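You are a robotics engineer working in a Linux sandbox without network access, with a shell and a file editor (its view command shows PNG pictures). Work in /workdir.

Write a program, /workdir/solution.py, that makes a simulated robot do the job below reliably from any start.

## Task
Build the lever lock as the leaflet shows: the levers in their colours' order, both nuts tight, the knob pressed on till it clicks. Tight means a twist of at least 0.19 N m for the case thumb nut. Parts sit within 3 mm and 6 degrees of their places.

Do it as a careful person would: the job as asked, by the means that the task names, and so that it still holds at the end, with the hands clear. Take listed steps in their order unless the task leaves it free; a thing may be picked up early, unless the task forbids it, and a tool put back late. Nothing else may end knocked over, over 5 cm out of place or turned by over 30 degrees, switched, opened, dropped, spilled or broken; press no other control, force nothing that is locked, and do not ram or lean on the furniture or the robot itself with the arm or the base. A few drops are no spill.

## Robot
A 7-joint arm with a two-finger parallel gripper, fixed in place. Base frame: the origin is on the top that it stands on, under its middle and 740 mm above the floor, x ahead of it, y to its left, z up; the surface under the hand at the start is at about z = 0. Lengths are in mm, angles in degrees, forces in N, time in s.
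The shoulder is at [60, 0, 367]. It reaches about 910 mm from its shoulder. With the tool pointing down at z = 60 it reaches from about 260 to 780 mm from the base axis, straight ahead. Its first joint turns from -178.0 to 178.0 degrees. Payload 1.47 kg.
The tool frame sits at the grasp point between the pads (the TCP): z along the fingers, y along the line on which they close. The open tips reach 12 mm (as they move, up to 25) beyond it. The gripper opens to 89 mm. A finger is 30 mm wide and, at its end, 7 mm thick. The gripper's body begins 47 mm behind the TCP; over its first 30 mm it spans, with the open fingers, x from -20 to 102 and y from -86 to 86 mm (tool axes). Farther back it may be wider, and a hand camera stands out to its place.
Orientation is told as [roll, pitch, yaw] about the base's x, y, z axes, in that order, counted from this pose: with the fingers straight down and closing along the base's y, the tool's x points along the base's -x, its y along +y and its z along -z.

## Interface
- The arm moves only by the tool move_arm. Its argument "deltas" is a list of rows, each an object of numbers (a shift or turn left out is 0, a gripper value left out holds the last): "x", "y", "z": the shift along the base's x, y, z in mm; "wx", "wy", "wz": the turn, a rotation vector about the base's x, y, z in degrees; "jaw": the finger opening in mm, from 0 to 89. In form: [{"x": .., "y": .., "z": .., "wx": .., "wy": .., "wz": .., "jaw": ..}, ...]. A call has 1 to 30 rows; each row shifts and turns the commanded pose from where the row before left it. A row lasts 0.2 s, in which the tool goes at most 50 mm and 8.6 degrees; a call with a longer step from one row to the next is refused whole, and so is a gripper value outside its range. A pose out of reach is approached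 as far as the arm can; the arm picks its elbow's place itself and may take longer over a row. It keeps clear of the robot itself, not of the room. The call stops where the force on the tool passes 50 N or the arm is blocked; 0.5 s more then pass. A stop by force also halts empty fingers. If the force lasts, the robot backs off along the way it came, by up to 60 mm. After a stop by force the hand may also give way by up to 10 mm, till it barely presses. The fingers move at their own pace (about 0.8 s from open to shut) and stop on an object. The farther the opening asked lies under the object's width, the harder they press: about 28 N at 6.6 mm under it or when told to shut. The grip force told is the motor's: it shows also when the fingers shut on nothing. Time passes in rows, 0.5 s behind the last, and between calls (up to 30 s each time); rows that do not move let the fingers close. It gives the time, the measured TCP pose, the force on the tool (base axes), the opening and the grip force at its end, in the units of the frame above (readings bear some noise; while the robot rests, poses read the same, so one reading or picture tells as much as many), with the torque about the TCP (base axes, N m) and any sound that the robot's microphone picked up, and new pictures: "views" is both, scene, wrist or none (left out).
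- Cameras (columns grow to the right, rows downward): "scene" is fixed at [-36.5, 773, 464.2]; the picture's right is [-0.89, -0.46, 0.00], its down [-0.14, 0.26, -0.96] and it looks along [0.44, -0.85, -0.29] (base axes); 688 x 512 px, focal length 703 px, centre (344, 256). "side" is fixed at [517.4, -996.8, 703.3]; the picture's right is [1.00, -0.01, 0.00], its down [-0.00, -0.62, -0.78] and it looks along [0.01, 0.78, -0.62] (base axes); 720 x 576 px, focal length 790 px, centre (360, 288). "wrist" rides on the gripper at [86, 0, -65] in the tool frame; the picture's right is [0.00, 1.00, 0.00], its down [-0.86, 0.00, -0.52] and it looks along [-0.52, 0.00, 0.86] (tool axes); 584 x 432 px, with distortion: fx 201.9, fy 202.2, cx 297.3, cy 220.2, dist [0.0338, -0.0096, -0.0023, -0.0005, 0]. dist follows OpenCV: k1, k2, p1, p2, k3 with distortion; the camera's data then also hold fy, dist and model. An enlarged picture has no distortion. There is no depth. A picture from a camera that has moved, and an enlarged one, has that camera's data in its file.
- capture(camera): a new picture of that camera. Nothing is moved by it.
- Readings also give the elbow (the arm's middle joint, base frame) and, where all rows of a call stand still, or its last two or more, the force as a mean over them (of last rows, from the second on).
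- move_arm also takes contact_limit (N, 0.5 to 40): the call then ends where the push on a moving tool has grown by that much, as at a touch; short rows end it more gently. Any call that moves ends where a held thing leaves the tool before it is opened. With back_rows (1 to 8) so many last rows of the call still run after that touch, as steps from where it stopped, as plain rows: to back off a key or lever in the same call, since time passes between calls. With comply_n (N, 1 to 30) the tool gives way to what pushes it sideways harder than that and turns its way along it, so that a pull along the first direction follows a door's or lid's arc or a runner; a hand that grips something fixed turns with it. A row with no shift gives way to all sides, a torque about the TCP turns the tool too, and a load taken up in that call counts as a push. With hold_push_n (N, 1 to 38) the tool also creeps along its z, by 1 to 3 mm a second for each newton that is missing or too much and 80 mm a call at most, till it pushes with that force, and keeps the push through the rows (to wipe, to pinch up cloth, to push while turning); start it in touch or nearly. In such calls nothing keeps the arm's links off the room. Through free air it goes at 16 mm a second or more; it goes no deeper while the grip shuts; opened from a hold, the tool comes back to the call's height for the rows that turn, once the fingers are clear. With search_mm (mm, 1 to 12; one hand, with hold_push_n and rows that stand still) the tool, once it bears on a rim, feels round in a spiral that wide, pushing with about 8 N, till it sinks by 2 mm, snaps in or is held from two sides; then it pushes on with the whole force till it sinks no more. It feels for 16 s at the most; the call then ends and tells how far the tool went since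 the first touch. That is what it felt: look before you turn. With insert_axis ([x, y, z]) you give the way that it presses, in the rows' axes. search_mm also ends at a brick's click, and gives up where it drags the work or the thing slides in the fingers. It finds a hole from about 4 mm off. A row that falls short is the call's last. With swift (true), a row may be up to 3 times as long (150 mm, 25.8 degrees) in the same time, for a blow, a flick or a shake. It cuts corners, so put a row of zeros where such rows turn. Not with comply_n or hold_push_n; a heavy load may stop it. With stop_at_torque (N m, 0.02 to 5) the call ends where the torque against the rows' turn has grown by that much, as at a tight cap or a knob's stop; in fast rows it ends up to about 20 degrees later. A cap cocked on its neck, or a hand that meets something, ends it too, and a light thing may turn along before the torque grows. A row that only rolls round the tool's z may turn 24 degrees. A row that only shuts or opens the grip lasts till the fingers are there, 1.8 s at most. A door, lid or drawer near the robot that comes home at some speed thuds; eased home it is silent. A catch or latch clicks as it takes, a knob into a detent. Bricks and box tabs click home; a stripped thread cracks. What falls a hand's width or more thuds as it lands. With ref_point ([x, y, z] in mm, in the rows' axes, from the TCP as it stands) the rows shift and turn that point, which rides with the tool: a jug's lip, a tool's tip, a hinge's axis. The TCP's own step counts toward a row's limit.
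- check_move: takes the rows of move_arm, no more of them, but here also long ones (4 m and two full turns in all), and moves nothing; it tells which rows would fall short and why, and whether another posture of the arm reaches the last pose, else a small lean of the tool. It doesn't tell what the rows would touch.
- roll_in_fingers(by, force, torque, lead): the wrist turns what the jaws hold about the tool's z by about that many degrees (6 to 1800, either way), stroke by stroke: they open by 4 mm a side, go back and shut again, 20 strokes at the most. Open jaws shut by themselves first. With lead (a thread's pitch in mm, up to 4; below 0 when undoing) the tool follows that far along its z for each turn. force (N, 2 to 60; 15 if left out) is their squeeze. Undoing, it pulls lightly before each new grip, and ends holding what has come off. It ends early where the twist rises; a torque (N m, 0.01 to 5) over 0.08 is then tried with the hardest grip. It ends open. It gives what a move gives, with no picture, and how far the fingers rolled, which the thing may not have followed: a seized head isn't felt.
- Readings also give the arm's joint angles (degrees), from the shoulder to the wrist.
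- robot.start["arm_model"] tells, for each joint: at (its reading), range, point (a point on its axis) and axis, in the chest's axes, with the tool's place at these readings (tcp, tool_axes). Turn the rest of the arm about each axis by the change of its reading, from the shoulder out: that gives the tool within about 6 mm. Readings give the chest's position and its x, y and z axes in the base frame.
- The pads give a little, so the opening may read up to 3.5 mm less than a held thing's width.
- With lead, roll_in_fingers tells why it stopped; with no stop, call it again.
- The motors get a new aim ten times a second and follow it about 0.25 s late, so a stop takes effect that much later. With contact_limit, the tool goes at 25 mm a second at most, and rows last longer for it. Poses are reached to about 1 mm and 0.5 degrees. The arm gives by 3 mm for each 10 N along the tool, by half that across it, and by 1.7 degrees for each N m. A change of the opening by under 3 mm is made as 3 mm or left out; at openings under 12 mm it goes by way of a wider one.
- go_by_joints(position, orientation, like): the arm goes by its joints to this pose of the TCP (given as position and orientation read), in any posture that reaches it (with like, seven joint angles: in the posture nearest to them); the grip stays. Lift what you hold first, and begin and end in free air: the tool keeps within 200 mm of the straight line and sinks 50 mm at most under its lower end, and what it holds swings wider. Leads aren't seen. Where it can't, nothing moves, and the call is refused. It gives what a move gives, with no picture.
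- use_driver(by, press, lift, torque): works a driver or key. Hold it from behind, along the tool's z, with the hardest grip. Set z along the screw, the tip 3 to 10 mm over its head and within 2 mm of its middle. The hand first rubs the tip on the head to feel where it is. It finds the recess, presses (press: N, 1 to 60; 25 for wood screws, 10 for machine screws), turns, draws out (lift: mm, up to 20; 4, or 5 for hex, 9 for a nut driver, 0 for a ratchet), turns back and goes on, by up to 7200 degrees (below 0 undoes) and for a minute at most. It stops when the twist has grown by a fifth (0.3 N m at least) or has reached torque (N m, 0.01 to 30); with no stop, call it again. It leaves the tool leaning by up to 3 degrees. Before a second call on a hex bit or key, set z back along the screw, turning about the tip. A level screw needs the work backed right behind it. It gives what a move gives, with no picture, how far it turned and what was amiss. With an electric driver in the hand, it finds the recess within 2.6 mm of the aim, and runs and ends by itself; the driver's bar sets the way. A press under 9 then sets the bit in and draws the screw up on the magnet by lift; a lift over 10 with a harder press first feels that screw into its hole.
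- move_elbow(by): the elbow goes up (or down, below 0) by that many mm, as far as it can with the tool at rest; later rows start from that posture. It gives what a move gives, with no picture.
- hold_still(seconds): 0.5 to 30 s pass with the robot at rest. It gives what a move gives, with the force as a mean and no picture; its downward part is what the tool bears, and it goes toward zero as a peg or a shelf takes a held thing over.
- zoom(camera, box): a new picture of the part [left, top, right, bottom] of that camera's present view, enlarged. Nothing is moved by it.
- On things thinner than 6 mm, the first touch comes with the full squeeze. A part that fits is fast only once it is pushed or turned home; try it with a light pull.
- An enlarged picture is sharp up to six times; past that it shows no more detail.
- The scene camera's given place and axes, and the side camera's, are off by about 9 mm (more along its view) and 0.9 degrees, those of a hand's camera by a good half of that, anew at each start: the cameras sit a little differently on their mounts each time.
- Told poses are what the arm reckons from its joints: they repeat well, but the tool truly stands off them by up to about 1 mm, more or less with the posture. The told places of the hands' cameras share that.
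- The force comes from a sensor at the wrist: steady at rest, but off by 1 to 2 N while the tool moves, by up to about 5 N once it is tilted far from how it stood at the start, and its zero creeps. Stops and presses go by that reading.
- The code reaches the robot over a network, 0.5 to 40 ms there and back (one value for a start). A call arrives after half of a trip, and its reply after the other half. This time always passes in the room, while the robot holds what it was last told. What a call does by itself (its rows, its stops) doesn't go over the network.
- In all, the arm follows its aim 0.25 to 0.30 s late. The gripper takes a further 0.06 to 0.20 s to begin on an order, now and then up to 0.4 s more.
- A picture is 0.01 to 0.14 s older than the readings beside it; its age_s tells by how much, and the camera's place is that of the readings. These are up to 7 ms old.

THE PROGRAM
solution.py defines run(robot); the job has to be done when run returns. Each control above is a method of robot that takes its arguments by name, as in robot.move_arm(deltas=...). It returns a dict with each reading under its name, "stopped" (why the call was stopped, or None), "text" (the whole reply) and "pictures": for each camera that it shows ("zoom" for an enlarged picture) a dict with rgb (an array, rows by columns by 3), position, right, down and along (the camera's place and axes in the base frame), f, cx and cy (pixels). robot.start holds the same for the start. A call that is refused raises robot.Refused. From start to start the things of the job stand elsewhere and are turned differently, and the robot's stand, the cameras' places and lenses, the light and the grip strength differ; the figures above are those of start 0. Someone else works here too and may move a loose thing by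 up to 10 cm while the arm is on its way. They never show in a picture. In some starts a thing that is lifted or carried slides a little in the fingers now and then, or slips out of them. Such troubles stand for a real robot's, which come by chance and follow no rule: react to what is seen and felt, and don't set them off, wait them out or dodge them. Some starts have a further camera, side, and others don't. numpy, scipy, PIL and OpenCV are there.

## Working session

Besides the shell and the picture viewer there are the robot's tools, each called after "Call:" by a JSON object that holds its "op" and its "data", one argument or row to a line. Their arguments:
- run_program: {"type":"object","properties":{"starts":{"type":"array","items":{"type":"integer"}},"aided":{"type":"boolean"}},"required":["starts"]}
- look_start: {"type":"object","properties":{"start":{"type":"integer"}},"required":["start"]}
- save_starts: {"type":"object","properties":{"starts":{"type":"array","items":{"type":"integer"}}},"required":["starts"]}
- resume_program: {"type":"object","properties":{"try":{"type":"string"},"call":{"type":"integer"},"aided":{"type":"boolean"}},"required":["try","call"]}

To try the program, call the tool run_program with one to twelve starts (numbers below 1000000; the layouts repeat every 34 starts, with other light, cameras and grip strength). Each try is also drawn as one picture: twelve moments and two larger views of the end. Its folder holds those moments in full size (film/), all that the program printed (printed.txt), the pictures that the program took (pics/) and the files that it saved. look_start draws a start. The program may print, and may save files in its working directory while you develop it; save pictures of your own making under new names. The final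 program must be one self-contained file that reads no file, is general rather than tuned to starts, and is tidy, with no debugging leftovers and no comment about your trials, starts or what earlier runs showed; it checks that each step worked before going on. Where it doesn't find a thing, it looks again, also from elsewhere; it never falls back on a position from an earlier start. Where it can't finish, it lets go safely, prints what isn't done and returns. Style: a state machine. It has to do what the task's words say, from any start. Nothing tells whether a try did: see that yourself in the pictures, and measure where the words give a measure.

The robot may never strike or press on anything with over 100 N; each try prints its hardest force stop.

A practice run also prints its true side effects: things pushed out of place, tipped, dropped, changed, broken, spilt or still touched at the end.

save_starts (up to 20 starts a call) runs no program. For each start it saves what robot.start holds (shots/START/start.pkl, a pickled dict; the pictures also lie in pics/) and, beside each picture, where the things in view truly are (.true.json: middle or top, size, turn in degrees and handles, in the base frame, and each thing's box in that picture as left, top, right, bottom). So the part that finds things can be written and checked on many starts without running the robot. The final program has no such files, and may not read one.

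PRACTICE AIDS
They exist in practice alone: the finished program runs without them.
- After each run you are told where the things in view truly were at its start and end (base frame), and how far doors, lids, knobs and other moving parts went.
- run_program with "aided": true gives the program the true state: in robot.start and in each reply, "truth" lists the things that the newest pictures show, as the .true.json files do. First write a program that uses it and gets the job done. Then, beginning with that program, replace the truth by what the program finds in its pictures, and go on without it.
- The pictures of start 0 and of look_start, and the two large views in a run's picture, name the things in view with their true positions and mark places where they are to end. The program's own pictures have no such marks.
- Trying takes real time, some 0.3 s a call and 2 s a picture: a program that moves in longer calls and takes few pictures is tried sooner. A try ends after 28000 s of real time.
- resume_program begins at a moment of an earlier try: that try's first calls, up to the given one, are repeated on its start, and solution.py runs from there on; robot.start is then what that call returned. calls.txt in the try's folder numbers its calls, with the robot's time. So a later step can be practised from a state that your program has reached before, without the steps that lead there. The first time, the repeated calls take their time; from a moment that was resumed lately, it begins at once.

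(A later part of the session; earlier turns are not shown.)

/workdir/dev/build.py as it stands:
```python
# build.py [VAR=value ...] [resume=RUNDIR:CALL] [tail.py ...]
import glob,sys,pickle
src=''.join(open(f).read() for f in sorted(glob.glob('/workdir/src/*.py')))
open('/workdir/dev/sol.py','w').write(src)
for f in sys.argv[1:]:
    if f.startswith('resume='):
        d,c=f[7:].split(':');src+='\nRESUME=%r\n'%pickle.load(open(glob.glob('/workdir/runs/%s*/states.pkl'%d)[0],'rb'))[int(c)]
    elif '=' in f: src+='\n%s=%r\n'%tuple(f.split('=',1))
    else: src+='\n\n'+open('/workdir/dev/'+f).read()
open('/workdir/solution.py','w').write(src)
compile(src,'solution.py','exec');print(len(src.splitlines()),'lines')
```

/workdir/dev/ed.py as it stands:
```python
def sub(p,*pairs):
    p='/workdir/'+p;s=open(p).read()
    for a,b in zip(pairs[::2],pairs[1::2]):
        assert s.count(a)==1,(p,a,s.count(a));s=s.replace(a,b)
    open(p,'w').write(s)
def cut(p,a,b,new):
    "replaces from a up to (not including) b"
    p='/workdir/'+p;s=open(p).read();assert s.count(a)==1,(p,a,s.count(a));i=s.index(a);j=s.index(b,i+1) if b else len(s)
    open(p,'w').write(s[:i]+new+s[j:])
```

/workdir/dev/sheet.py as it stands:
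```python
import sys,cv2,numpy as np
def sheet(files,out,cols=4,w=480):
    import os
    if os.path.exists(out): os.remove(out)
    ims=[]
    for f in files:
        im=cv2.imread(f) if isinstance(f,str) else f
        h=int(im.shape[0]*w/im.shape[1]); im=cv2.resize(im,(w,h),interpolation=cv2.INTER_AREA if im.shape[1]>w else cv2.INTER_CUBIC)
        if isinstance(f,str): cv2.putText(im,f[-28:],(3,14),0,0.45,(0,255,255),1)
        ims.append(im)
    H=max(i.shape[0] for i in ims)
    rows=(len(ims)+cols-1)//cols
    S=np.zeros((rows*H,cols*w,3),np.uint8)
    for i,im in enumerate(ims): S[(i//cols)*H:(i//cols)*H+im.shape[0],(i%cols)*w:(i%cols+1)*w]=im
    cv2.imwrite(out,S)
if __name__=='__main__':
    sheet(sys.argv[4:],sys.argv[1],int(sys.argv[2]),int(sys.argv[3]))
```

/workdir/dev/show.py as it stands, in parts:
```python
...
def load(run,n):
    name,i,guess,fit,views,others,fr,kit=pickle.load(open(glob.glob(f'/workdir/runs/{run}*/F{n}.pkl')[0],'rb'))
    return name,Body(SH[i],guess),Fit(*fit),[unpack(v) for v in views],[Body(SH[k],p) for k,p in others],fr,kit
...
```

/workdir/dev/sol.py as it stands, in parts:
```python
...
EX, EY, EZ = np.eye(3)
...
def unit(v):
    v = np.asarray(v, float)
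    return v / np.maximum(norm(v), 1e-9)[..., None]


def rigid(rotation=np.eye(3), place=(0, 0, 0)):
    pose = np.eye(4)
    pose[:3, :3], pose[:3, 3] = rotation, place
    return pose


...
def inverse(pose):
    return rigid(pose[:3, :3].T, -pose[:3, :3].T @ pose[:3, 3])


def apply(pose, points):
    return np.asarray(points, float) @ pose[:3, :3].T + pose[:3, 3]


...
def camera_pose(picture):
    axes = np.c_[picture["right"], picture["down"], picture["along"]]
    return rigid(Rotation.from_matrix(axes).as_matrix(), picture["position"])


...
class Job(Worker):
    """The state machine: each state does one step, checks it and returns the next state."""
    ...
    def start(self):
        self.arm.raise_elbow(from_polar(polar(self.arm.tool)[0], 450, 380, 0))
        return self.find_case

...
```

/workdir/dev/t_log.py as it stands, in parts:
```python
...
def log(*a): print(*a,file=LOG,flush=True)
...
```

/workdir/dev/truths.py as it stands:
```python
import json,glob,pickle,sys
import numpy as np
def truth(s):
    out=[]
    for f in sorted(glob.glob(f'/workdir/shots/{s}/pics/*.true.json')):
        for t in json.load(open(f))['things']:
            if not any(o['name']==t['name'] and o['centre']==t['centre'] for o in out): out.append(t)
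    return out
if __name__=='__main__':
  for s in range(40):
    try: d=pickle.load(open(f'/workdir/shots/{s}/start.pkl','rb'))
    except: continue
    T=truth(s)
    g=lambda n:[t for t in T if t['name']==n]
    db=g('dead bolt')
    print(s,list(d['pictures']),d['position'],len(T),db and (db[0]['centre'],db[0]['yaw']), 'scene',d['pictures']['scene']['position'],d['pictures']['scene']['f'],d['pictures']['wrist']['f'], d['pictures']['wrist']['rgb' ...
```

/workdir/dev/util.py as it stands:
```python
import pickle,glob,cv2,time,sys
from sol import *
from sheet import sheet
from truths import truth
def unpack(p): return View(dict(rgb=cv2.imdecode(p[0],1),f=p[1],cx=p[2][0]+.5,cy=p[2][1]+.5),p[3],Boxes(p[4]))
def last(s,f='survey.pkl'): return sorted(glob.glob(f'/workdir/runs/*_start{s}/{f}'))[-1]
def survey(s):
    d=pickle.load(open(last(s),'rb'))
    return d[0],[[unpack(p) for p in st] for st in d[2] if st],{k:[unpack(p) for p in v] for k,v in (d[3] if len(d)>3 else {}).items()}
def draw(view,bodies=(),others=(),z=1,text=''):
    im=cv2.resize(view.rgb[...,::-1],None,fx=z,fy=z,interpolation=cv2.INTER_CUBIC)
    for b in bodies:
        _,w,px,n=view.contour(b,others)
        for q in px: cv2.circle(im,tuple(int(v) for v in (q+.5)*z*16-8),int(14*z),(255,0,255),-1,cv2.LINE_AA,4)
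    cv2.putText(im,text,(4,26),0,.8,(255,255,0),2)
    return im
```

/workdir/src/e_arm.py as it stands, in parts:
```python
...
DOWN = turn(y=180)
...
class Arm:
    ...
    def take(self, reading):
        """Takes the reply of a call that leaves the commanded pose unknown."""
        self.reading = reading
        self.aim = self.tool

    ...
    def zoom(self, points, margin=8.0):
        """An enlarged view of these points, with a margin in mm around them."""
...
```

Call:
{"op": "run_program", "data": {
  "starts": [0,1,7,9],
  "aided": true
}}

```text
start 0: the program ran to its end; ended at 637 s after 503 calls; force stops 0; side effects: none; picture: runs/012_start0/film.png
truly, at the start (base frame, mm): dead bolt middle [387.0, -129.0, 31.0], turned 45.0 degrees; red lock lever middle [411.0, 39.0, 21.0], turned -45.0 degrees; yellow lock lever middle [329.0, -43.0, 21.0], turned -45.0 degrees; green lock lever middle [452.0, 80.0, 21.0], turned -45.0 degrees; blue lock lever middle [288.0, -84.0, 21.0], turned -45.0 degrees; white lock lever middle [370.0, -2.0, 21.0], turned -45.0 degrees; key curtain middle [653.0, -369.0, 23.0], turned -96.0 degrees; latch follower middle [696.0, -504.0, 25.0], turned 43.0 degrees; latch bolt middle [665.0, -94.0, 20.0], turned -44.0 degrees; bolt keep middle [583.0, -490.0, 16.0], turned 28.0 degrees; clear lock cover middle [769.0, -295.0, 27.0], turned -45.0 degrees; knob spindle middle [499.0, -293.0, 41.0], turned -45.0 degrees; bit key middle [544.0, -339.0, 53.0], turned -45.0 degrees; case thumb nut middle [462.0, -383.0, 7.0], turned 88.0 degrees; case thumb nut middle [384.0, -304.0, 7.0], turned 144.0 degrees; door knob middle [747.0, -436.0, 33.0], turned 126.0 degrees
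truly, at the end (base frame, mm): dead bolt middle [554.0, -213.0, 46.0], turned -45.0 degrees; red lock lever middle [537.0, -196.0, 38.0], turned -45.0 degrees; yellow lock lever middle [538.0, -196.0, 41.0], turned -44.0 degrees; green lock lever middle [538.0, -196.0, 44.0], turned -45.0 degrees; blue lock lever middle [537.0, -197.0, 47.0], turned -45.0 degrees; white lock lever middle [537.0, -196.0, 50.0], turned -45.0 degrees; key curtain middle [564.0, -183.0, 45.0], turned -45.0 degrees; latch follower middle [540.0, -128.0, 47.0], turned -45.0 degrees; latch bolt middle [598.0, -176.0, 42.0], turned -45.0 degrees; bolt keep middle [616.0, -241.0, 45.0], turned -45.0 degrees; clear lock cover middle [551.0, -176.0, 69.0], turned -45.0 degrees; knob spindle middle [499.0, -293.0, 41.0], turned -45.0 degrees; bit key middle [544.0, -339.0, 53.0], turned -45.0 degrees; case thumb nut middle [462.0, -383.0, 7.0], turned 88.0 degrees; case thumb nut middle [384.0, -304.0, 7.0], turned 144.0 degrees; door knob middle [747.0, -436.0, 33.0], turned 126.0 degrees
Trouble: the arm was stopped on its way
Trouble: the white lever slipped out of the fingers
Not done: first nut, second nut, spindle, knob, key

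start 1: the program ran to its end; ended at 518 s after 382 calls; force stops 0; side effects: none; picture: runs/012_start1/film.png
truly, at the start (base frame, mm): dead bolt middle [317.0, -129.0, 31.0], turned 45.0 degrees; red lock lever middle [340.0, 39.0, 21.0], turned -45.0 degrees; yellow lock lever middle [258.0, -43.0, 21.0], turned -45.0 degrees; green lock lever middle [381.0, 80.0, 21.0], turned -45.0 degrees; blue lock lever middle [217.0, -84.0, 21.0], turned -45.0 degrees; white lock lever middle [299.0, -2.0, 21.0], turned -45.0 degrees; key curtain middle [548.0, -343.0, 23.0], turned -45.0 degrees; latch follower middle [596.0, -494.0, 25.0], turned -64.0 degrees; latch bolt middle [480.0, -1.0, 20.0], turned -73.0 degrees; bolt keep middle [413.0, -414.0, 16.0], turned -152.0 degrees; clear lock cover middle [698.0, -295.0, 27.0], turned -45.0 degrees; knob spindle middle [428.0, -293.0, 41.0], turned -45.0 degrees; bit key middle [474.0, -339.0, 53.0], turned -45.0 degrees; case thumb nut middle [268.0, -278.0, 7.0], turned -104.0 degrees; case thumb nut middle [301.0, -231.0, 9.0], turned -47.0 degrees; door knob middle [643.0, -417.0, 33.0], turned -45.0 degrees
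truly, at the end (base frame, mm): dead bolt middle [483.0, -213.0, 46.0], turned -45.0 degrees; red lock lever middle [467.0, -196.0, 38.0], turned -45.0 degrees; yellow lock lever middle [467.0, -196.0, 41.0], turned -45.0 degrees; green lock lever middle [467.0, -197.0, 44.0], turned -45.0 degrees; blue lock lever middle [467.0, -197.0, 47.0], turned -45.0 degrees; white lock lever middle [467.0, -196.0, 50.0], turned -45.0 degrees; key curtain middle [493.0, -183.0, 45.0], turned -46.0 degrees; latch follower middle [469.0, -129.0, 47.0], turned -43.0 degrees; latch bolt middle [528.0, -175.0, 42.0], turned -45.0 degrees; bolt keep middle [545.0, -241.0, 45.0], turned -44.0 degrees; clear lock cover middle [481.0, -176.0, 69.0], turned -45.0 degrees; knob spindle middle [428.0, -293.0, 41.0], turned -45.0 degrees; bit key middle [474.0, -339.0, 53.0], turned -45.0 degrees; case thumb nut middle [268.0, -278.0, 7.0], turned -104.0 degrees; case thumb nut middle [301.0, -231.0, 9.0], turned -47.0 degrees; door knob middle [643.0, -417.0, 33.0], turned -45.0 degrees
Not done: first nut, second nut, spindle, knob, key

start 7: the program ran to its end; ended at 517 s after 393 calls; force stops 0; side effects: none; picture: runs/012_start7/film.png
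truly, at the start (base frame, mm): dead bolt middle [423.0, -93.0, 31.0], turned 45.0 degrees; red lock lever middle [446.0, 74.0, 21.0], turned -45.0 degrees; yellow lock lever middle [364.0, -8.0, 21.0], turned -45.0 degrees; green lock lever middle [487.0, 115.0, 21.0], turned -45.0 degrees; blue lock lever middle [323.0, -49.0, 21.0], turned -45.0 degrees; white lock lever middle [405.0, 33.0, 21.0], turned -45.0 degrees; key curtain middle [673.0, -324.0, 23.0], turned -45.0 degrees; latch follower middle [717.0, -456.0, 25.0], turned 138.0 degrees; latch bolt middle [520.0, 12.0, 20.0], turned -168.0 degrees; bolt keep middle [646.0, -380.0, 27.0], turned 45.0 degrees; clear lock cover middle [804.0, -260.0, 27.0], turned -45.0 degrees; knob spindle middle [534.0, -258.0, 41.0], turned -45.0 degrees; bit key middle [580.0, -304.0, 53.0], turned -45.0 degrees; case thumb nut middle [526.0, -336.0, 7.0], turned -96.0 degrees; case thumb nut middle [398.0, -240.0, 7.0], turned -154.0 degrees; door knob middle [739.0, -353.0, 33.0], turned 53.0 degrees
truly, at the end (base frame, mm): dead bolt middle [589.0, -178.0, 46.0], turned -45.0 degrees; red lock lever middle [573.0, -161.0, 38.0], turned -46.0 degrees; yellow lock lever middle [573.0, -161.0, 41.0], turned -46.0 degrees; green lock lever middle [573.0, -161.0, 44.0], turned -46.0 degrees; blue lock lever middle [573.0, -162.0, 47.0], turned -45.0 degrees; white lock lever middle [573.0, -161.0, 50.0], turned -45.0 degrees; key curtain middle [599.0, -148.0, 45.0], turned -44.0 degrees; latch follower middle [574.0, -93.0, 47.0], turned -45.0 degrees; latch bolt middle [633.0, -140.0, 42.0], turned -45.0 degrees; bolt keep middle [651.0, -206.0, 45.0], turned -46.0 degrees; clear lock cover middle [586.0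, -140.0, 69.0], turned -45.0 degrees; knob spindle middle [534.0, -258.0, 41.0], turned -45.0 degrees; bit key middle [580.0, -304.0, 53.0], turned -45.0 degrees; case thumb nut middle [526.0, -336.0, 7.0], turned -96.0 degrees; case thumb nut middle [398.0, -240.0, 7.0], turned -154.0 degrees; door knob middle [739.0, -353.0, 33.0], turned 53.0 degrees
Not done: first nut, second nut, spindle, knob, key

start 9: the program ran to its end; ended at 687 s after 572 calls; force stops 0; side effects: none; picture: runs/012_start9/film.png
truly, at the start (base frame, mm): dead bolt middle [281.0, -164.0, 31.0], turned 45.0 degrees; red lock lever middle [305.0, 3.0, 21.0], turned -45.0 degrees; yellow lock lever middle [223.0, -79.0, 21.0], turned -45.0 degrees; green lock lever middle [346.0, 45.0, 21.0], turned -45.0 degrees; blue lock lever middle [182.0, -120.0, 21.0], turned -45.0 degrees; white lock lever middle [264.0, -38.0, 21.0], turned -45.0 degrees; key curtain middle [513.0, -378.0, 23.0], turned -45.0 degrees; latch follower middle [571.0, -428.0, 25.0], turned 138.0 degrees; latch bolt middle [442.0, -18.0, 20.0], turned -46.0 degrees; bolt keep middle [507.0, -521.0, 24.0], turned -85.0 degrees; clear lock cover middle [663.0, -330.0, 27.0], turned -45.0 degrees; knob spindle middle [392.0, -329.0, 41.0], turned -45.0 degrees; bit key middle [438.0, -375.0, 53.0], turned -45.0 degrees; case thumb nut middle [330.0, -305.0, 18.0], turned -66.0 degrees; case thumb nut middle [207.0, -324.0, 7.0], turned -93.0 degrees; door knob middle [633.0, -465.0, 33.0], turned -27.0 degrees
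truly, at the end (base frame, mm): dead bolt middle [448.0, -248.0, 46.0], turned -45.0 degrees; red lock lever middle [431.0, -232.0, 38.0], turned -45.0 degrees; yellow lock lever middle [432.0, -232.0, 41.0], turned -45.0 degrees; green lock lever middle [432.0, -231.0, 44.0], turned -45.0 degrees; blue lock lever middle [431.0, -232.0, 47.0], turned -45.0 degrees; white lock lever middle [431.0, -232.0, 50.0], turned -45.0 degrees; key curtain middle [458.0, -219.0, 45.0], turned -46.0 degrees; latch follower middle [434.0, -164.0, 47.0], turned -46.0 degrees; latch bolt middle [492.0, -211.0, 42.0], turned -45.0 degrees; bolt keep middle [510.0, -277.0, 45.0], turned -44.0 degrees; clear lock cover middle [445.0, -212.0, 69.0], turned -45.0 degrees; knob spindle middle [392.0, -329.0, 41.0], turned -45.0 degrees; bit key middle [438.0, -375.0, 53.0], turned -45.0 degrees; case thumb nut middle [330.0, -305.0, 18.0], turned -66.0 degrees; case thumb nut middle [207.0, -324.0, 7.0], turned -93.0 degrees; door knob middle [633.0, -465.0, 33.0], turned -27.0 degrees
Trouble: the arm was stopped on its way
Trouble: no grip was found for the keep
Trouble: the arm was stopped on its way
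Not done: first nut, second nut, spindle, knob, key
```

```bash
cd /workdir; cat > dev/S <<'EOF'
#!/usr/bin/env python3
# S RUN : per part: looks(e) picks(p) insertion tries(i) surveys(S) table(T) failures(!), lowest scores
import sys,glob,re
for d in sorted(glob.glob('/workdir/runs/%s*'%sys.argv[1])):
    out={};cur='-';real=0
    try: L=open(d+'/log.txt').read().splitlines()
    except: continue
    for l in L:
        m=re.match(r'== (\w+) (.*) call (\d+) real (\d+)',l)
        if m:
            st,p,c,real=m.groups()
            if st!='next_part': cur=p.replace(' lever','').replace(' bolt','')[:6]
            out[cur]=out.get(cur,'')+{'survey':'S','inspect':'e','pick':'p','park':'P','set_down':'T','tighten':'t','press':'k'}.get(st,'')
        elif l.startswith('  kit moved'): out[cur]+='i'
        elif l.startswith('!!'): out[cur]+='!%s '%c
        elif l.startswith('Traceback'): out[cur]+='CRASH'
    print(d.split('/')[-1],'real',real,' '.join('%s:%s'%(k,v) for k,v in out.items() if v not in('epi','S','') ))
EOF
chmod +x dev/S; dev/S 012; cat runs/012_start0/stop.txt | cut -c1-400 | head -3; grep -h '^!!\|left the tool' runs/012*/log.txt | cut -c1-170; python3 - <<'EOF'
import glob,re,numpy as np,collections
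sc=collections.defaultdict(list);km=[];miss=[]
for f in glob.glob('/workdir/runs/012*/log.txt'):
    for l in open(f):
        m=re.match(r'  F\d+ (\w+) (.*) score (\S+)',l)
        if m: sc[m[2].split()[-1] if 'lever' in m[2] else m[2],m[1]].append(float(m[3]))
        m=re.match(r'  kit moved \[(.*)\]',l)
        if m: km.append(list(map(float,m[1].split())))
        m=re.match(r'      miss \[(.*)\]',l)
        if m: miss.append(list(map(float,m[1].split())))
for p in dict.fromkeys(k[0] for k in sc): print(p,*['%s %.2f-%.2f'%(k[1][-4:],min(v),max(v)) for k,v in sc.items() if k[0]==p])
print('kit',np.mean(km,0).round(2),np.std(km,0).round(2),'miss',np.std(miss,0).round(2),np.percentile(np.abs(miss),[50,90,99],axis=0).round(1).tolist())
EOF
```

```text
012_start0 real 652 blue:ep!203 Sepi white:ep!287 Sepi latch:epie
012_start1 real 527 latch:epie
012_start7 real 538 dead:epii latch:epii
012_start9 real 717 None:!1 S dead:epii latch:epie keep:Se!418 eSepi cover:ep!505 Sepi
time_s: 120.3
position: [600.3, -259.8, 59.2]
orientation: [0.3, -0.2, 135.3]
    #205 t260 move_a n15 d[250.0 -112.5 55.3] -> [-160.6 -97.8 112.4] F[0.2 0.0 0.1] M[0.02 0.04 0.0] w0.0 stopped in row 5: the held thing left the tool; the commanded p
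!! FAILURE the arm was stopped on its way
    #284 t356 move_a n18 d[147.6 -10.4 243.1] -> [-152.6 54.4 205.9] F[0.2 0.2 -0.3] M[0.02 0.04 0.0] w0.0 stopped in row 11: the held thing left the tool; the commanded 
!! FAILURE the white lever slipped out of the fingers
!! FAILURE the arm was stopped on its way
!! FAILURE no grip was found for the keep
    #507 t630 move_a n15 d[-217.8 119.2 52.6] -> [215.1 65.6 115.9] F[-0.4 0.5 -0.2] M[-0.06 -0.04 -0.01] w0.0 stopped in row 4: the held thing left the tool; the command
!! FAILURE the arm was stopped on its way
dead bolt _fit 0.61-0.67 hand 0.60-0.69 seat 0.65-0.67
lever _fit 0.48-0.67 hand 0.11-0.73 seat 0.50-0.66
follower _fit 0.65-0.71 hand 0.62-0.75 seat 0.72-0.74
curtain _fit 0.54-0.70 hand 0.63-0.78 seat 0.72-0.74
latch bolt _fit 0.51-0.68 hand 0.64-0.72 seat 0.70-0.76
keep _fit 0.29-0.66 hand 0.56-0.70 seat 0.50-0.60
cover _fit 0.46-0.55 hand 0.44-0.51 seat 0.55-0.64
None _fit 0.22-0.54
kit [-0.09 -0.06  0.33] [0.19 0.23 0.23] miss [0.36 0.37 0.41] [[0.2, 0.2, 0.3], [0.6, 0.6, 0.7], [0.9, 1.0, 1.1]]
```

```bash
cd /workdir; grep -i 'stopped' runs/012_start0/stop.txt | cut -c1-420; dev/L 012_start9 0 5 330; grep -c CHECK runs/012*/log.txt; dev/L 012_start9 | sed -n '/hand latch/,/hand keep/p'; grep -h 'seat latch\|seat dead\|seat keep\|seat cover\|seat foll\|seat curt' runs/012*/log.txt | sed 's/.*fit_in_seat//;s/seen.*moved//' | sort; grep -h CHECK runs/012*/log.txt | sed 's/.*CHECK would fall short: row[^(]*//' | cut -c1-150 | head -20
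```

```text
stopped in row 22: the force on the tool changed by as much as was asked; the commanded pose now lies on the row's line, as far along as the tool got
== start None call 0 real 0
#1 t3 go_by_ n0 d[0.0 0.0 0.0] -> [483.6 -71.3 411.4] F[-0.1 -0.1 0.4] M[0.03 0.0 0.0] w88.8 the arm was blocked; the commanded pose is now the measured one the wrist leant on something, up to 61 N: hardest press of base, trunk or arm so far:32 N stops so far:1
== find_case None call 1 real 1
#3 t4 n6 d[25.7 -46.5 -33.2] -> [483.7 -72.0 411.1] F[0.0 -0.3 0.4] M[0.04 0.01 0.0] w88.8 stopped in row 3: the arm was blocked; the commanded pose is now the measured one the wrist leant on something, up to 24 N: hardest press of base, trunk or arm so far:32 N stops so far:2 stopped in row 3:the arm was blocked; the commanded 
!! FAILURE the arm was stopped on its way
== recover None call 3 real 2
== start None call 3 real 2
#4 t5 go_by_ n0 d[0.0 0.0 0.0] -> [483.9 -72.1 411.0] F[0.3 0.2 0.3] M[-0.02 0.04 0.0] w88.8 the arm was blocked; the commanded pose is now the measured one the wrist leant on something, up to 25 N: hardest press of base, trunk or arm so far:32 N stops so far:3
== find_case None call 4 real 3
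runs/012_start0/log.txt:1
runs/012_start1/log.txt:1
runs/012_start7/log.txt:1
runs/012_start9/log.txt:1
  F47 hand latch bolt 0.69 seen 153 [-0.7 0.0 0.6 0.2 -0.4 -0.1] at [-140.2 134.1 32.0] tilt 0.4
  F48 hand latch bolt 0.66 seen 159 [-0.1 0.2 0.0 -0.2 0.0 0.1] at [32.9 33.9 84.1] tilt 0.2
  F49 hand latch bolt 0.67 seen 152 [-0.1 0.1 -0.0 -0.2 0.1 -0.0] at [32.9 34.0 72.0] tilt 0.3
  kit [-0.54 -0.11 -0.01] 
  F50 seat latch bolt 0.70 seen 192 [-1.9 -0.7 -2.7 -0.6 1.3 -0.0] at [31.1 33.3 39.3] tilt 1.4
  F51 latch bolt 0.61 seen 538 [1.6 -0.1 2.3 -0.7 -1.2 0.0] at [32.8 33.2 41.6] tilt 1.3
== survey keep call 360 real 491
  F52 keep 0.65 seen 188 [0.3 -0.3 0.2 -0.0 -0.0 0.0] at [-14.8 -147.1 17.8] tilt 0.0
  F53 keep 0.49 seen 360 [-15.9 14.0 2.2 17.4 -7.1 -171.2] at [120.8 164.0 14.8] tilt 90.3
  F54 keep 0.51 seen 433 [-21.7 1.5 1.4 8.5 -3.4 -0.3] at [99.1 165.6 16.2] tilt 81.9
!! FAILURE no grip was found for the keep
  F55 keep 0.29 seen 448 [-0.1 -1.2 -8.4 -6.5 -12.6 178.6] at [99.0 164.3 7.8] tilt 89.9
== survey keep call 427 real 563
  F56 keep 0.59 seen 551 [0.1 -0.4 0.1 -1.0 -1.2 -0.2] at [263.3 -175.1 24.8] tilt 7.7
  plan seat cost 2.4 w30/41 tip [-0.0 -3.0 23.7] pick r682 roll -54 lean 6,-4  end r527 roll -76 lean 0,0 tilt 0
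  F57 hand keep 0.70 seen 198 [-0.5 -0.1 -0.3 0.1 -0.1 0.0] at [262.8 -175.3 36.5] tilt 7.6
 cover score 0.55  [0.7 -0.1 0.9 0.1 0.3 0.1] at [0.7 -0.1 69.4] tilt 0.3
 cover score 0.56  [0.2 -1.1 0.3 -1.4 -0.1 -0.1] at [0.2 -1.1 68.8] tilt 1.4
 cover score 0.58  [0.2 -0.3 0.5 1.0 0.3 0.1] at [0.2 -0.3 69.0] tilt 1.0
 cover score 0.64  [-0.2 0.6 0.4 0.1 -0.5 -0.0] at [-0.2 0.6 68.9] tilt 0.5
 curtain score 0.72  [0.3 0.2 0.1 -0.2 0.1 -1.1] at [14.5 4.2 45.1] tilt 0.2
 curtain score 0.73  [-0.0 0.4 -0.0 -0.1 -0.1 -0.6] at [14.1 4.4 45.0] tilt 0.2
 curtain score 0.74  [0.1 0.3 0.1 -0.2 0.0 1.0] at [14.2 4.3 45.1] tilt 0.2
 curtain score 0.74  [0.1 0.3 0.1 -0.2 0.1 0.5] at [14.3 4.3 45.1] tilt 0.2
 dead bolt score 0.65  [-0.3 -0.6 -0.1 -0.1 0.6 0.2] at [27.7 -24.6 45.9] tilt 0.6
 dead bolt score 0.65  [0.1 0.2 -0.3 -0.0 0.5 -0.3] at [28.1 -23.8 45.7] tilt 0.5
 dead bolt score 0.65  [0.2 0.8 -0.3 -0.2 0.3 0.0] at [28.2 -23.2 45.7] tilt 0.3
 dead bolt score 0.67  [-0.0 0.0 -0.2 -0.2 0.6 0.3] at [28.0 -24.0 45.8] tilt 0.6
 follower score 0.72  [0.3 -0.3 0.3 -0.2 0.3 -1.0] at [-41.7 25.7 46.8] tilt 0.4
 follower score 0.73  [0.2 -0.1 0.2 0.1 0.0 -0.5] at [-41.8 25.9 46.7] tilt 0.1
 follower score 0.73  [0.5 -0.5 0.3 0.3 -0.1 1.4] at [-41.5 25.5 46.8] tilt 0.3
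 follower score 0.74  [0.0 -0.5 0.4 0.0 0.1 -0.5] at [-42.0 25.5 46.9] tilt 0.1
 keep score 0.50  [0.1 -0.5 0.6 -0.2 -0.0 0.5] at [92.1 -0.5 45.6] tilt 0.2
 keep score 0.57  [0.2 -0.1 0.6 0.0 0.1 0.5] at [92.2 -0.1 45.6] tilt 0.1
 keep score 0.60  [0.0 0.1 0.3 0.1 -0.0 0.1] at [92.0 0.1 45.3] tilt 0.1
 keep score 0.60  [0.2 -0.4 0.2 -0.0 0.0 -0.8] at [92.2 -0.4 45.2] tilt 0.0
 latch bolt score 0.70  [-1.7 -0.8 -2.1 0.4 1.4 -0.1] at [31.3 33.2 39.9] tilt 1.5
 latch bolt score 0.70  [-1.9 -0.7 -2.7 -0.6 1.3 -0.0] at [31.1 33.3 39.3] tilt 1.4
 latch bolt score 0.72  [-1.7 0.2 -2.3 0.9 1.3 0.1] at [31.3 34.2 39.7] tilt 1.5
 latch bolt score 0.76  [0.0 -0.3 -0.3 0.1 -0.3 -0.1] at [33.0 33.7 41.7] tilt 0.3
(row 5: joint 6, 7 at its end (1 is at the shoulder); short by 20.0 mm and 0.0 degrees; another posture of the arm reaches the last pose)
(row 1: the arm would meet the robot's body; short by 23.0 mm and 0.0 degrees; another posture of the arm reaches the last pose)
(row 16: joint 7 at its end (1 is at the shoulder); short by 6.0 mm and 0.0 degrees; another posture of the arm reaches the last pose)
(row 4: joint 6 at its end (1 is at the shoulder); short by 35.0 mm and 1.0 degrees; another posture of the arm reaches the last pose)
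```

```bash
cd /workdir; dev/L 012_start9 4 14 230 | cut -c1-230; head -c 700 runs/012_start9/stop.txt; echo; ls runs/012_start9/film | head -20 | tr '\n' ' '; ls shots/9/pics; python3 dev/sheet.py dev/s.png 3 600 shots/9/pics/*.png
```

```text
#4 t5 go_by_ n0 d[0.0 0.0 0.0] -> [483.9 -72.1 411.0] F[0.3 0.2 0.3] M[-0.02 0.04 0.0] w88.8 the arm was blocked; the commanded pose is now the measured one the wrist leant on something, up to 25 N: hardest press of base, trunk or
== find_case None call 4 real 3
#6 t7 n6 d[25.4 -45.7 -32.8] -> [509.4 -118.0 378.3] F[-0.3 0.3 0.4] M[-0.04 -0.05 0.0] w88.8  the wrist leant on something, up to 5 N: hardest press of base, trunk or arm so far:32 N stops so far:3
== calibrate None call 10 real 8
#12 t11 n12 d[-96.8 -76.4 -189.6] -> [-37.2 -11.8 187.2] F[-0.1 0.2 0.4] M[-0.03 -0.01 0.0] w88.8  hardest press of base, trunk or arm so far:32 N stops so far:3
miss [-0.1 0.1 0.1]
time_s: 2.9
position: [483.6, -71.3, 411.4]
orientation: [7.5, 0.0, -139.5]
ft_force: [-0.1, -0.1, 0.4]
wrist_torque: [0.03, 0.0, 0.0]
width: 88.8
gripper_force: 0.0
joint angles: [15.8, -15.2, -20.1, 119.2, -11.2, 70.2, -41.1]
elbow: [37.1, -25.1, 663.2]
the wrist leant on something, up to 61 N
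chest position: [-0.3, -0.0, 367.0]
chest axes: [[1.0, 0.0, 0.0001], [0.0, 1.0, 0.0], [-0.0001, 0.0, 1.0]]
hardest press of base, trunk or arm so far: 32 N
stops so far: 1
stopped: the arm was blocked; the commanded pose is now the measured one
00_0s.png 01_27s.png 02_71s.png 03_100s.png 04_133s.png 05_172s.png 06_232s.png 07_286s.png 08_356s.png 09_441s.png 10_577s.png 11_687s.png 000_scene.json
000_scene.png
000_scene.true.json
000_side.json
000_side.png
000_side.true.json
000_wrist.json
000_wrist.png
000_wrist.true.json
```

View /workdir/dev/s.png

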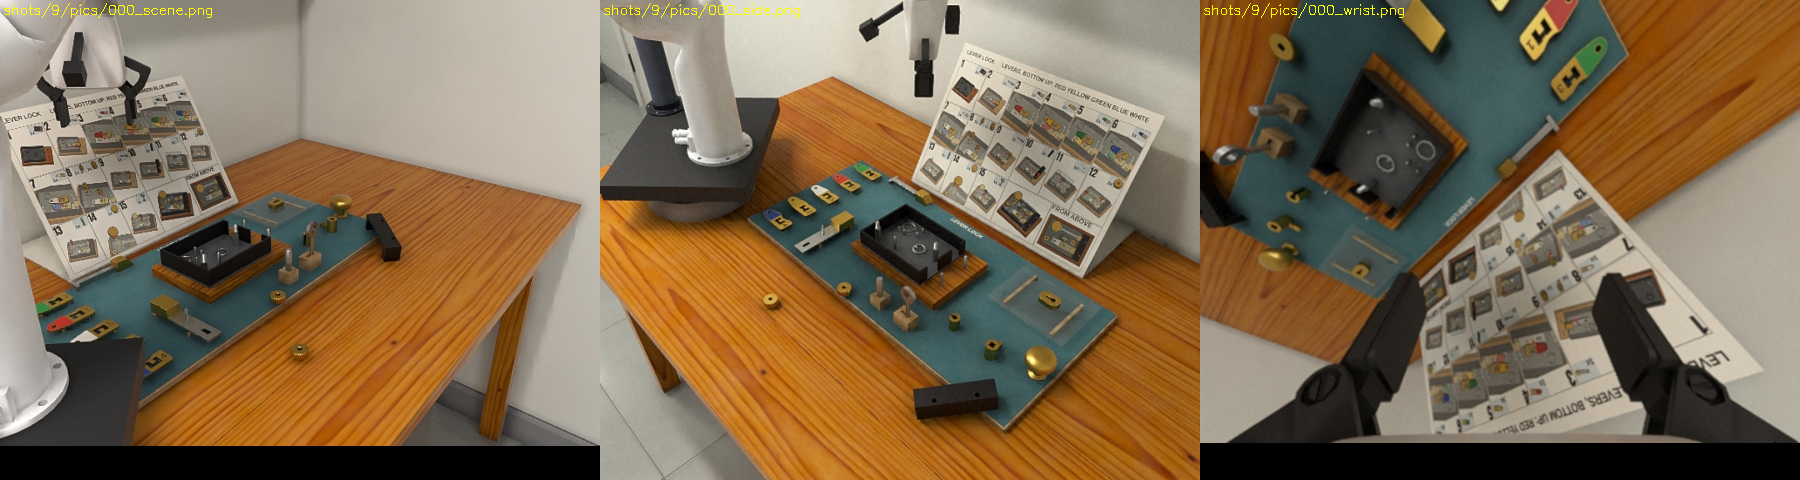

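```bash
cd /workdir; python3 - <<'EOF'
import pickle
for s in range(34):
    d=pickle.load(open(f'shots/{s}/start.pkl','rb'))
    print(s,[round(v) for v in d['position']],[round(v) for v in d['joint angles']],[round(v) for v in d['elbow']],'scene',[round(v) for v in d['pictures']['scene']['position']],'side',[round(v) for v in d['pictures']['side']['position']] if 'side' in d['pictures'] else '') if s%3==0 else 0
EOF
```

```text
0 [463, 2, 264] [83, -39, -75, 134, -42, 65, -147] [90, -179, 603] scene [-36, 773, 464] side [517, -997, 703]
3 [225, -445, 288] [-68, 3, -1, 120, 0, 57, 110] [84, -65, 657] scene [352, -1118, 462] side [799, -667, 838]
6 [374, -358, 309] [-46, 2, -3, 117, 0, 60, 131] [102, -48, 658] scene [-1, 420, 410] side [-266, -299, 796]
9 [461, -44, 281] [76, -40, -73, 132, -41, 68, -154] [66, -183, 602] scene [-413, -242, 516] side [434, -983, 729]
12 [460, 47, 268] [85, -31, -72, 134, -34, 61, -146] [98, -142, 626] scene [-478, -404, 367] side [599, -949, 833]
15 [414, -303, 364] [-43, -2, 2, 113, 0, 69, 139] [93, -27, 662] scene [-462, -164, 423] side [415, -837, 887]
18 [233, -310, 272] [-67, -18, 6, 145, 2, 53, 117] [48, 41, 662] scene [-194, 724, 620] side [576, -824, 830]
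21 [293, -341, 346] [-61, -12, 5, 126, 1, 65, 124] [60, 8, 665] scene [-327, -260, 522] side [544, -953, 699]
24 [324, 306, 287] [43, -10, 6, 134, 1, 55, -132] [57, 5, 665] scene [-335, 513, 360] side [1000, -110, 818]
27 [445, 127, 289] [93, -29, -68, 132, -30, 63, -138] [115, -121, 633] scene [-341, 295, 388] side [1028, -2, 886]
30 [459, -57, 292] [72, -38, -70, 132, -38, 68, -157] [56, -172, 610] scene [-492, -251, 507] side [587, -802, 894]
33 [414, 5, 335] [78, -54, -58, 134, -44, 84, -140] [56, -225, 562] scene [-362, 389, 362] side [997, -167, 768]
```

```bash
cd /workdir; python3 - <<'EOF'
import cv2,glob,numpy as np
ims=[]
for s in range(34):
    im=cv2.imread(f'shots/{s}/pics/000_scene.png');im=cv2.resize(im,(300,222));cv2.putText(im,str(s),(4,20),0,.7,(0,0,255),2);ims.append(im)
ims+=[ims[0]*0]*2
cv2.imwrite('dev/s.png',np.vstack([np.hstack(ims[i:i+6]) for i in range(0,36,6)]))
EOF
```

```text
(no output)
```

View /workdir/dev/s.png

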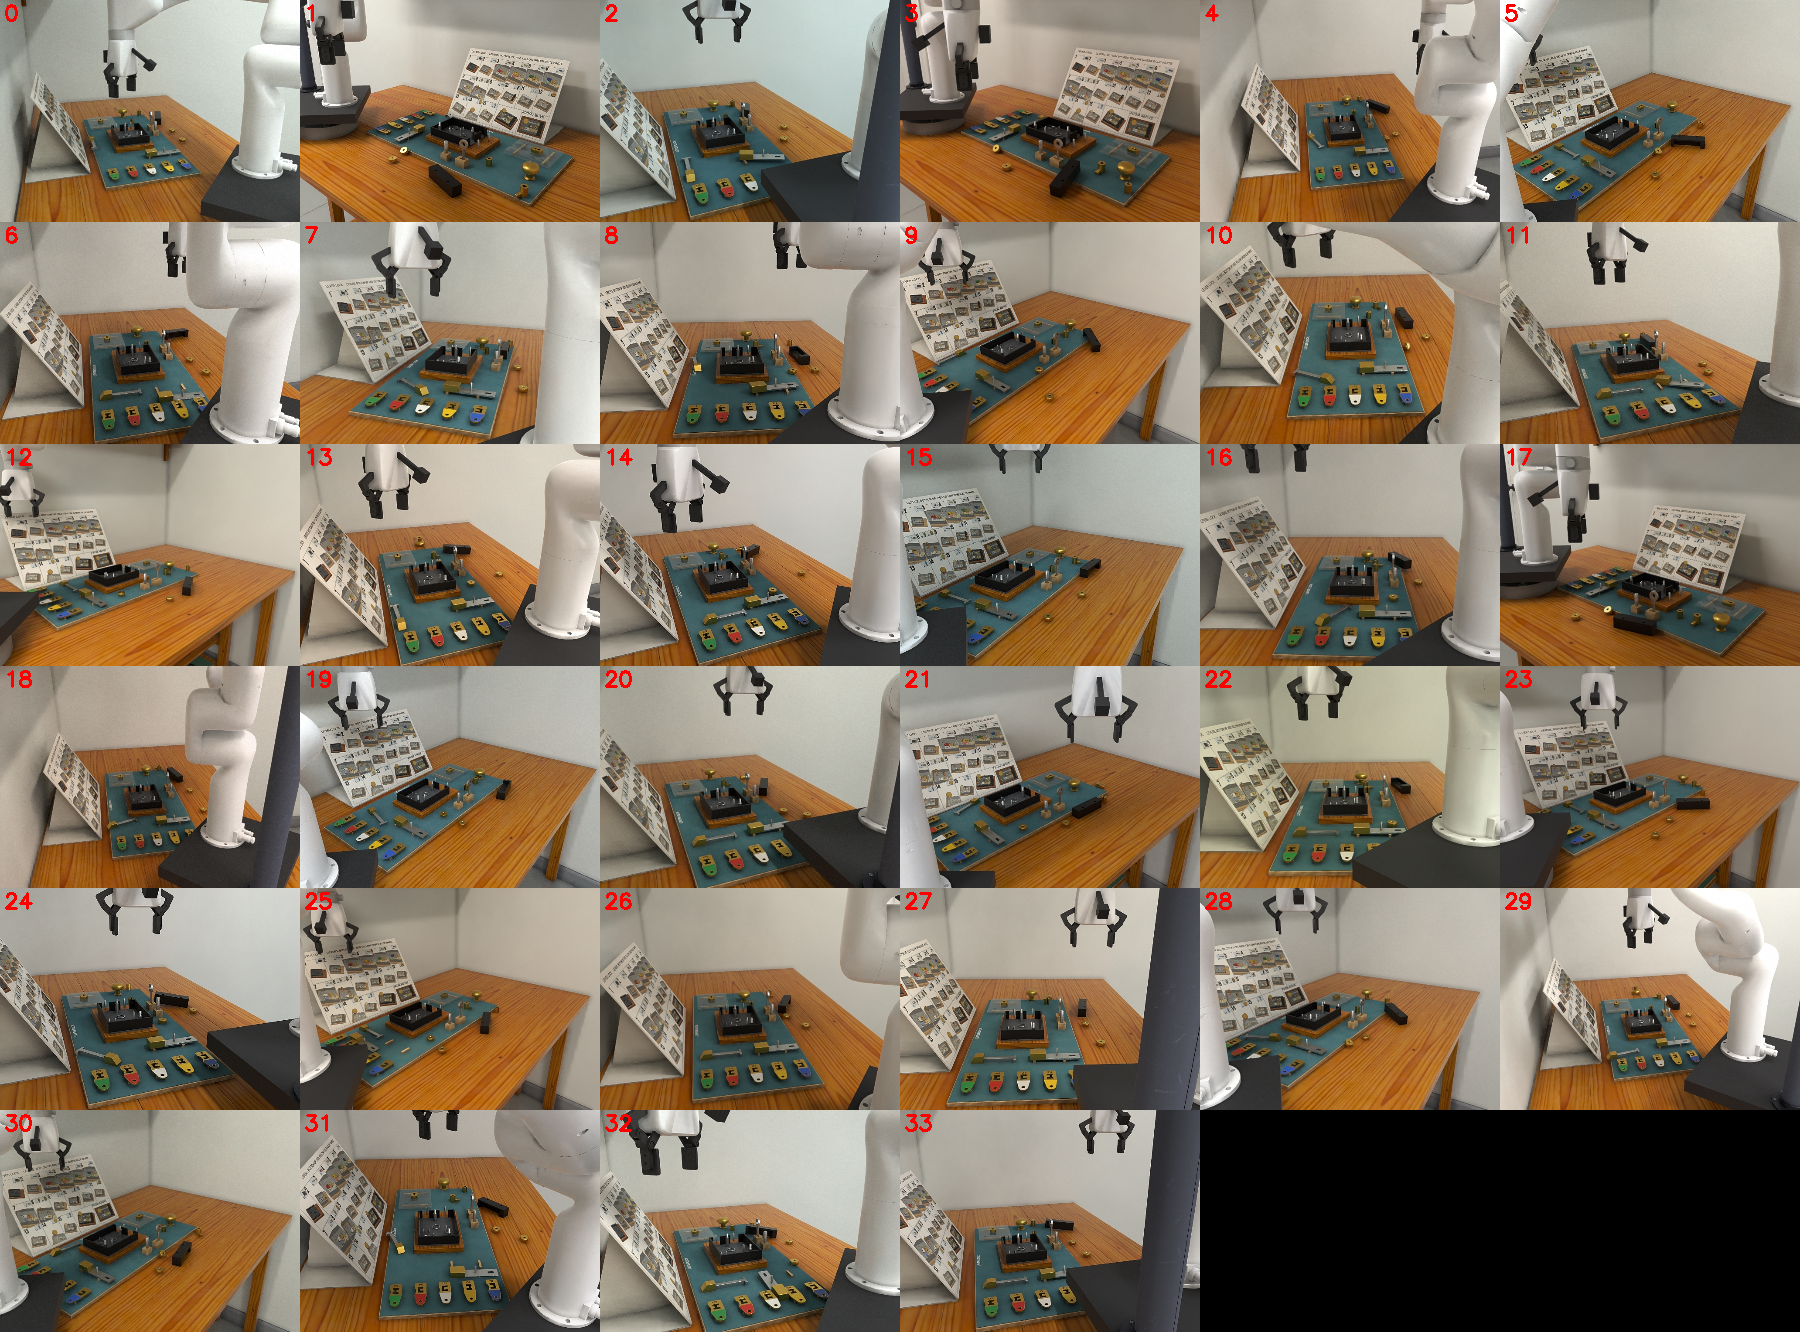

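```bash
cd /workdir; python3 dev/sheet.py dev/s.png 3 600 runs/012_start9/film/00_0s.png runs/012_start9/film/01_27s.png shots/12/pics/000_scene.png; cat > dev/t_shelf.py <<'EOF'
import pickle
def run(robot):
    job=Job(robot);arm=job.arm;state=job.start
    while state.__name__!='survey': state=state()
    out=[]
    for x,y,z,roll in ((-100,-200,330,0),(100,-200,330,0),(0,-120,250,0)):
        p=apply(job.kit,(x,y,z));look=unit(job.kit[:3,:3]@np.array([0,1,-.1]))
        xa=unit(np.cross(np.cross(look,EZ),look))*-1
        for sgn in (1,):
            R=np.c_[xa*sgn,np.cross(look,xa*sgn),look];pose=rigid(R,p)
            try: arm.take(robot.go_by_joints(position=p.tolist(),orientation=Rotation.from_matrix((pose@DOWN)[:3,:3]).as_euler('xyz',degrees=True).tolist()))
            except robot.Refused as e: print(e);continue
            pic=robot.zoom(camera='wrist',box=[92,60,492,356])['pictures']['zoom'];out.append((pic['rgb'],pic['f'],pic['cx'],pic['cy'],inverse(job.kit)@camera_pose(pic)@arm.mount));print(arm.reading['stopped'])
    pickle.dump(out,open('shelf.pkl','wb'))
EOF
python3 dev/build.py t_shelf.py
```

```text
1801 lines
```

View /workdir/dev/s.png

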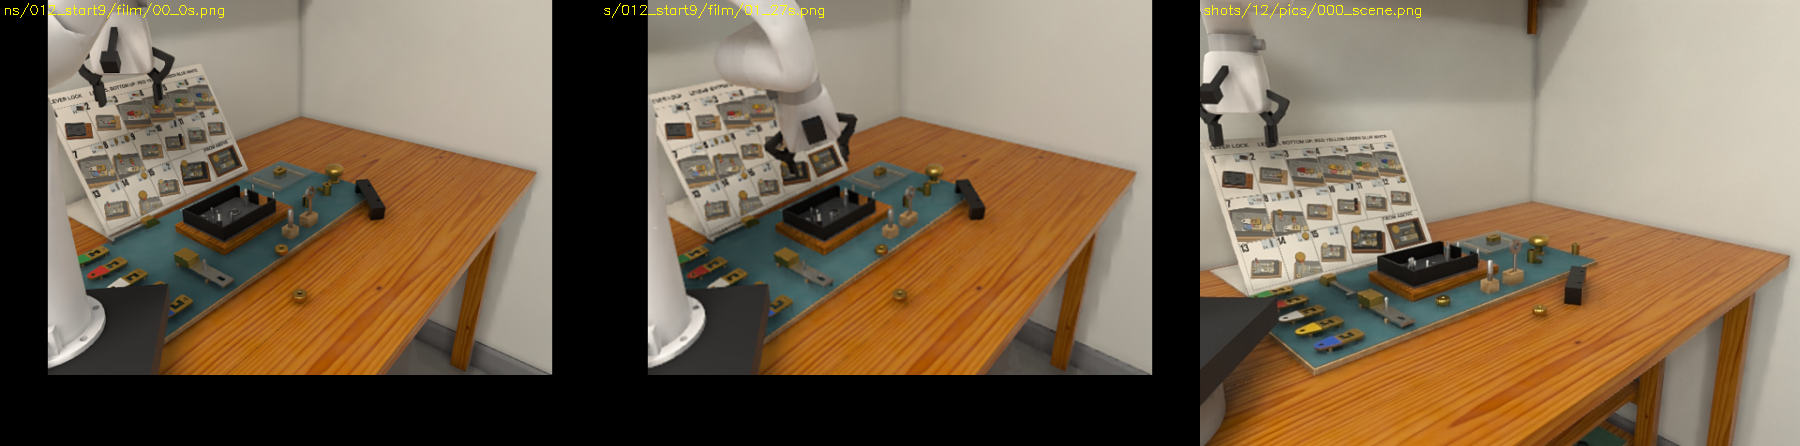

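Call:
{"op": "run_program", "data": {
  "starts": [6]
}}

```text
start 6: the program ran to its end; ended at 43 s after 37 calls; force stops 0; side effects: none; picture: runs/013_start6/film.png
truly, at the start (base frame, mm): dead bolt middle [250.0, -135.0, 24.0], turned 43.0 degrees; red lock lever middle [305.0, 3.0, 21.0], turned -45.0 degrees; yellow lock lever middle [223.0, -79.0, 21.0], turned -45.0 degrees; green lock lever middle [346.0, 45.0, 21.0], turned -45.0 degrees; blue lock lever middle [182.0, -120.0, 21.0], turned -45.0 degrees; white lock lever middle [264.0, -38.0, 21.0], turned -45.0 degrees; key curtain middle [513.0, -378.0, 23.0], turned -45.0 degrees; latch follower middle [659.0, -512.0, 8.0], turned 85.0 degrees; latch bolt middle [389.0, -57.0, 20.0], turned 45.0 degrees; bolt keep middle [471.0, -537.0, 22.0], turned -24.0 degrees; clear lock cover middle [663.0, -330.0, 27.0], turned -45.0 degrees; knob spindle middle [392.0, -329.0, 41.0], turned -45.0 degrees; bit key middle [438.0, -375.0, 53.0], turned -45.0 degrees; case thumb nut middle [328.0, -365.0, 7.0], turned 73.0 degrees; case thumb nut middle [248.0, -311.0, 7.0], turned 140.0 degrees; door knob middle [608.0, -453.0, 33.0], turned -45.0 degrees
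truly, at the end (base frame, mm): dead bolt middle [250.0, -135.0, 24.0], turned 43.0 degrees; red lock lever middle [305.0, 3.0, 21.0], turned -45.0 degrees; yellow lock lever middle [223.0, -79.0, 21.0], turned -45.0 degrees; green lock lever middle [346.0, 45.0, 21.0], turned -45.0 degrees; blue lock lever middle [182.0, -120.0, 21.0], turned -45.0 degrees; white lock lever middle [264.0, -38.0, 21.0], turned -45.0 degrees; key curtain middle [513.0, -378.0, 23.0], turned -45.0 degrees; latch follower middle [659.0, -512.0, 8.0], turned 85.0 degrees; latch bolt middle [389.0, -57.0, 20.0], turned 45.0 degrees; bolt keep middle [471.0, -537.0, 22.0], turned -24.0 degrees; clear lock cover middle [663.0, -330.0, 27.0], turned -45.0 degrees; knob spindle middle [392.0, -329.0, 41.0], turned -45.0 degrees; bit key middle [438.0, -375.0, 53.0], turned -45.0 degrees; case thumb nut middle [328.0, -365.0, 7.0], turned 73.0 degrees; case thumb nut middle [248.0, -311.0, 7.0], turned 140.0 degrees; door knob middle [608.0, -453.0, 33.0], turned -45.0 degrees
None
None
None
```

```bash
cd /workdir/dev; python3 - <<'EOF'
from util import *
o=pickle.load(open(glob.glob('../runs/013*/shelf.pkl')[0],'rb'))
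cv2.imwrite('s.png',np.hstack([p[0][...,::-1] for p in o]))
for p in o: print(p[0].shape,p[1:4],p[4].round(2)[:3].tolist())
EOF
```

```text
(436, 584, 3) (301.7, 299.0, 234.5) [[-1.0, 0.0, 0.01, -99.35], [0.01, -0.43, 0.9, -274.94], [0.01, 0.9, 0.43, 253.37]]
(436, 584, 3) (301.7, 299.0, 234.5) [[-1.0, 0.01, 0.01, 101.14], [0.01, -0.44, 0.9, -273.43], [0.01, 0.9, 0.44, 252.75]]
(436, 584, 3) (301.7, 299.0, 234.5) [[-1.0, 0.01, 0.01, 0.49], [0.01, -0.44, 0.9, -194.11], [0.01, 0.9, 0.44, 172.45]]
```

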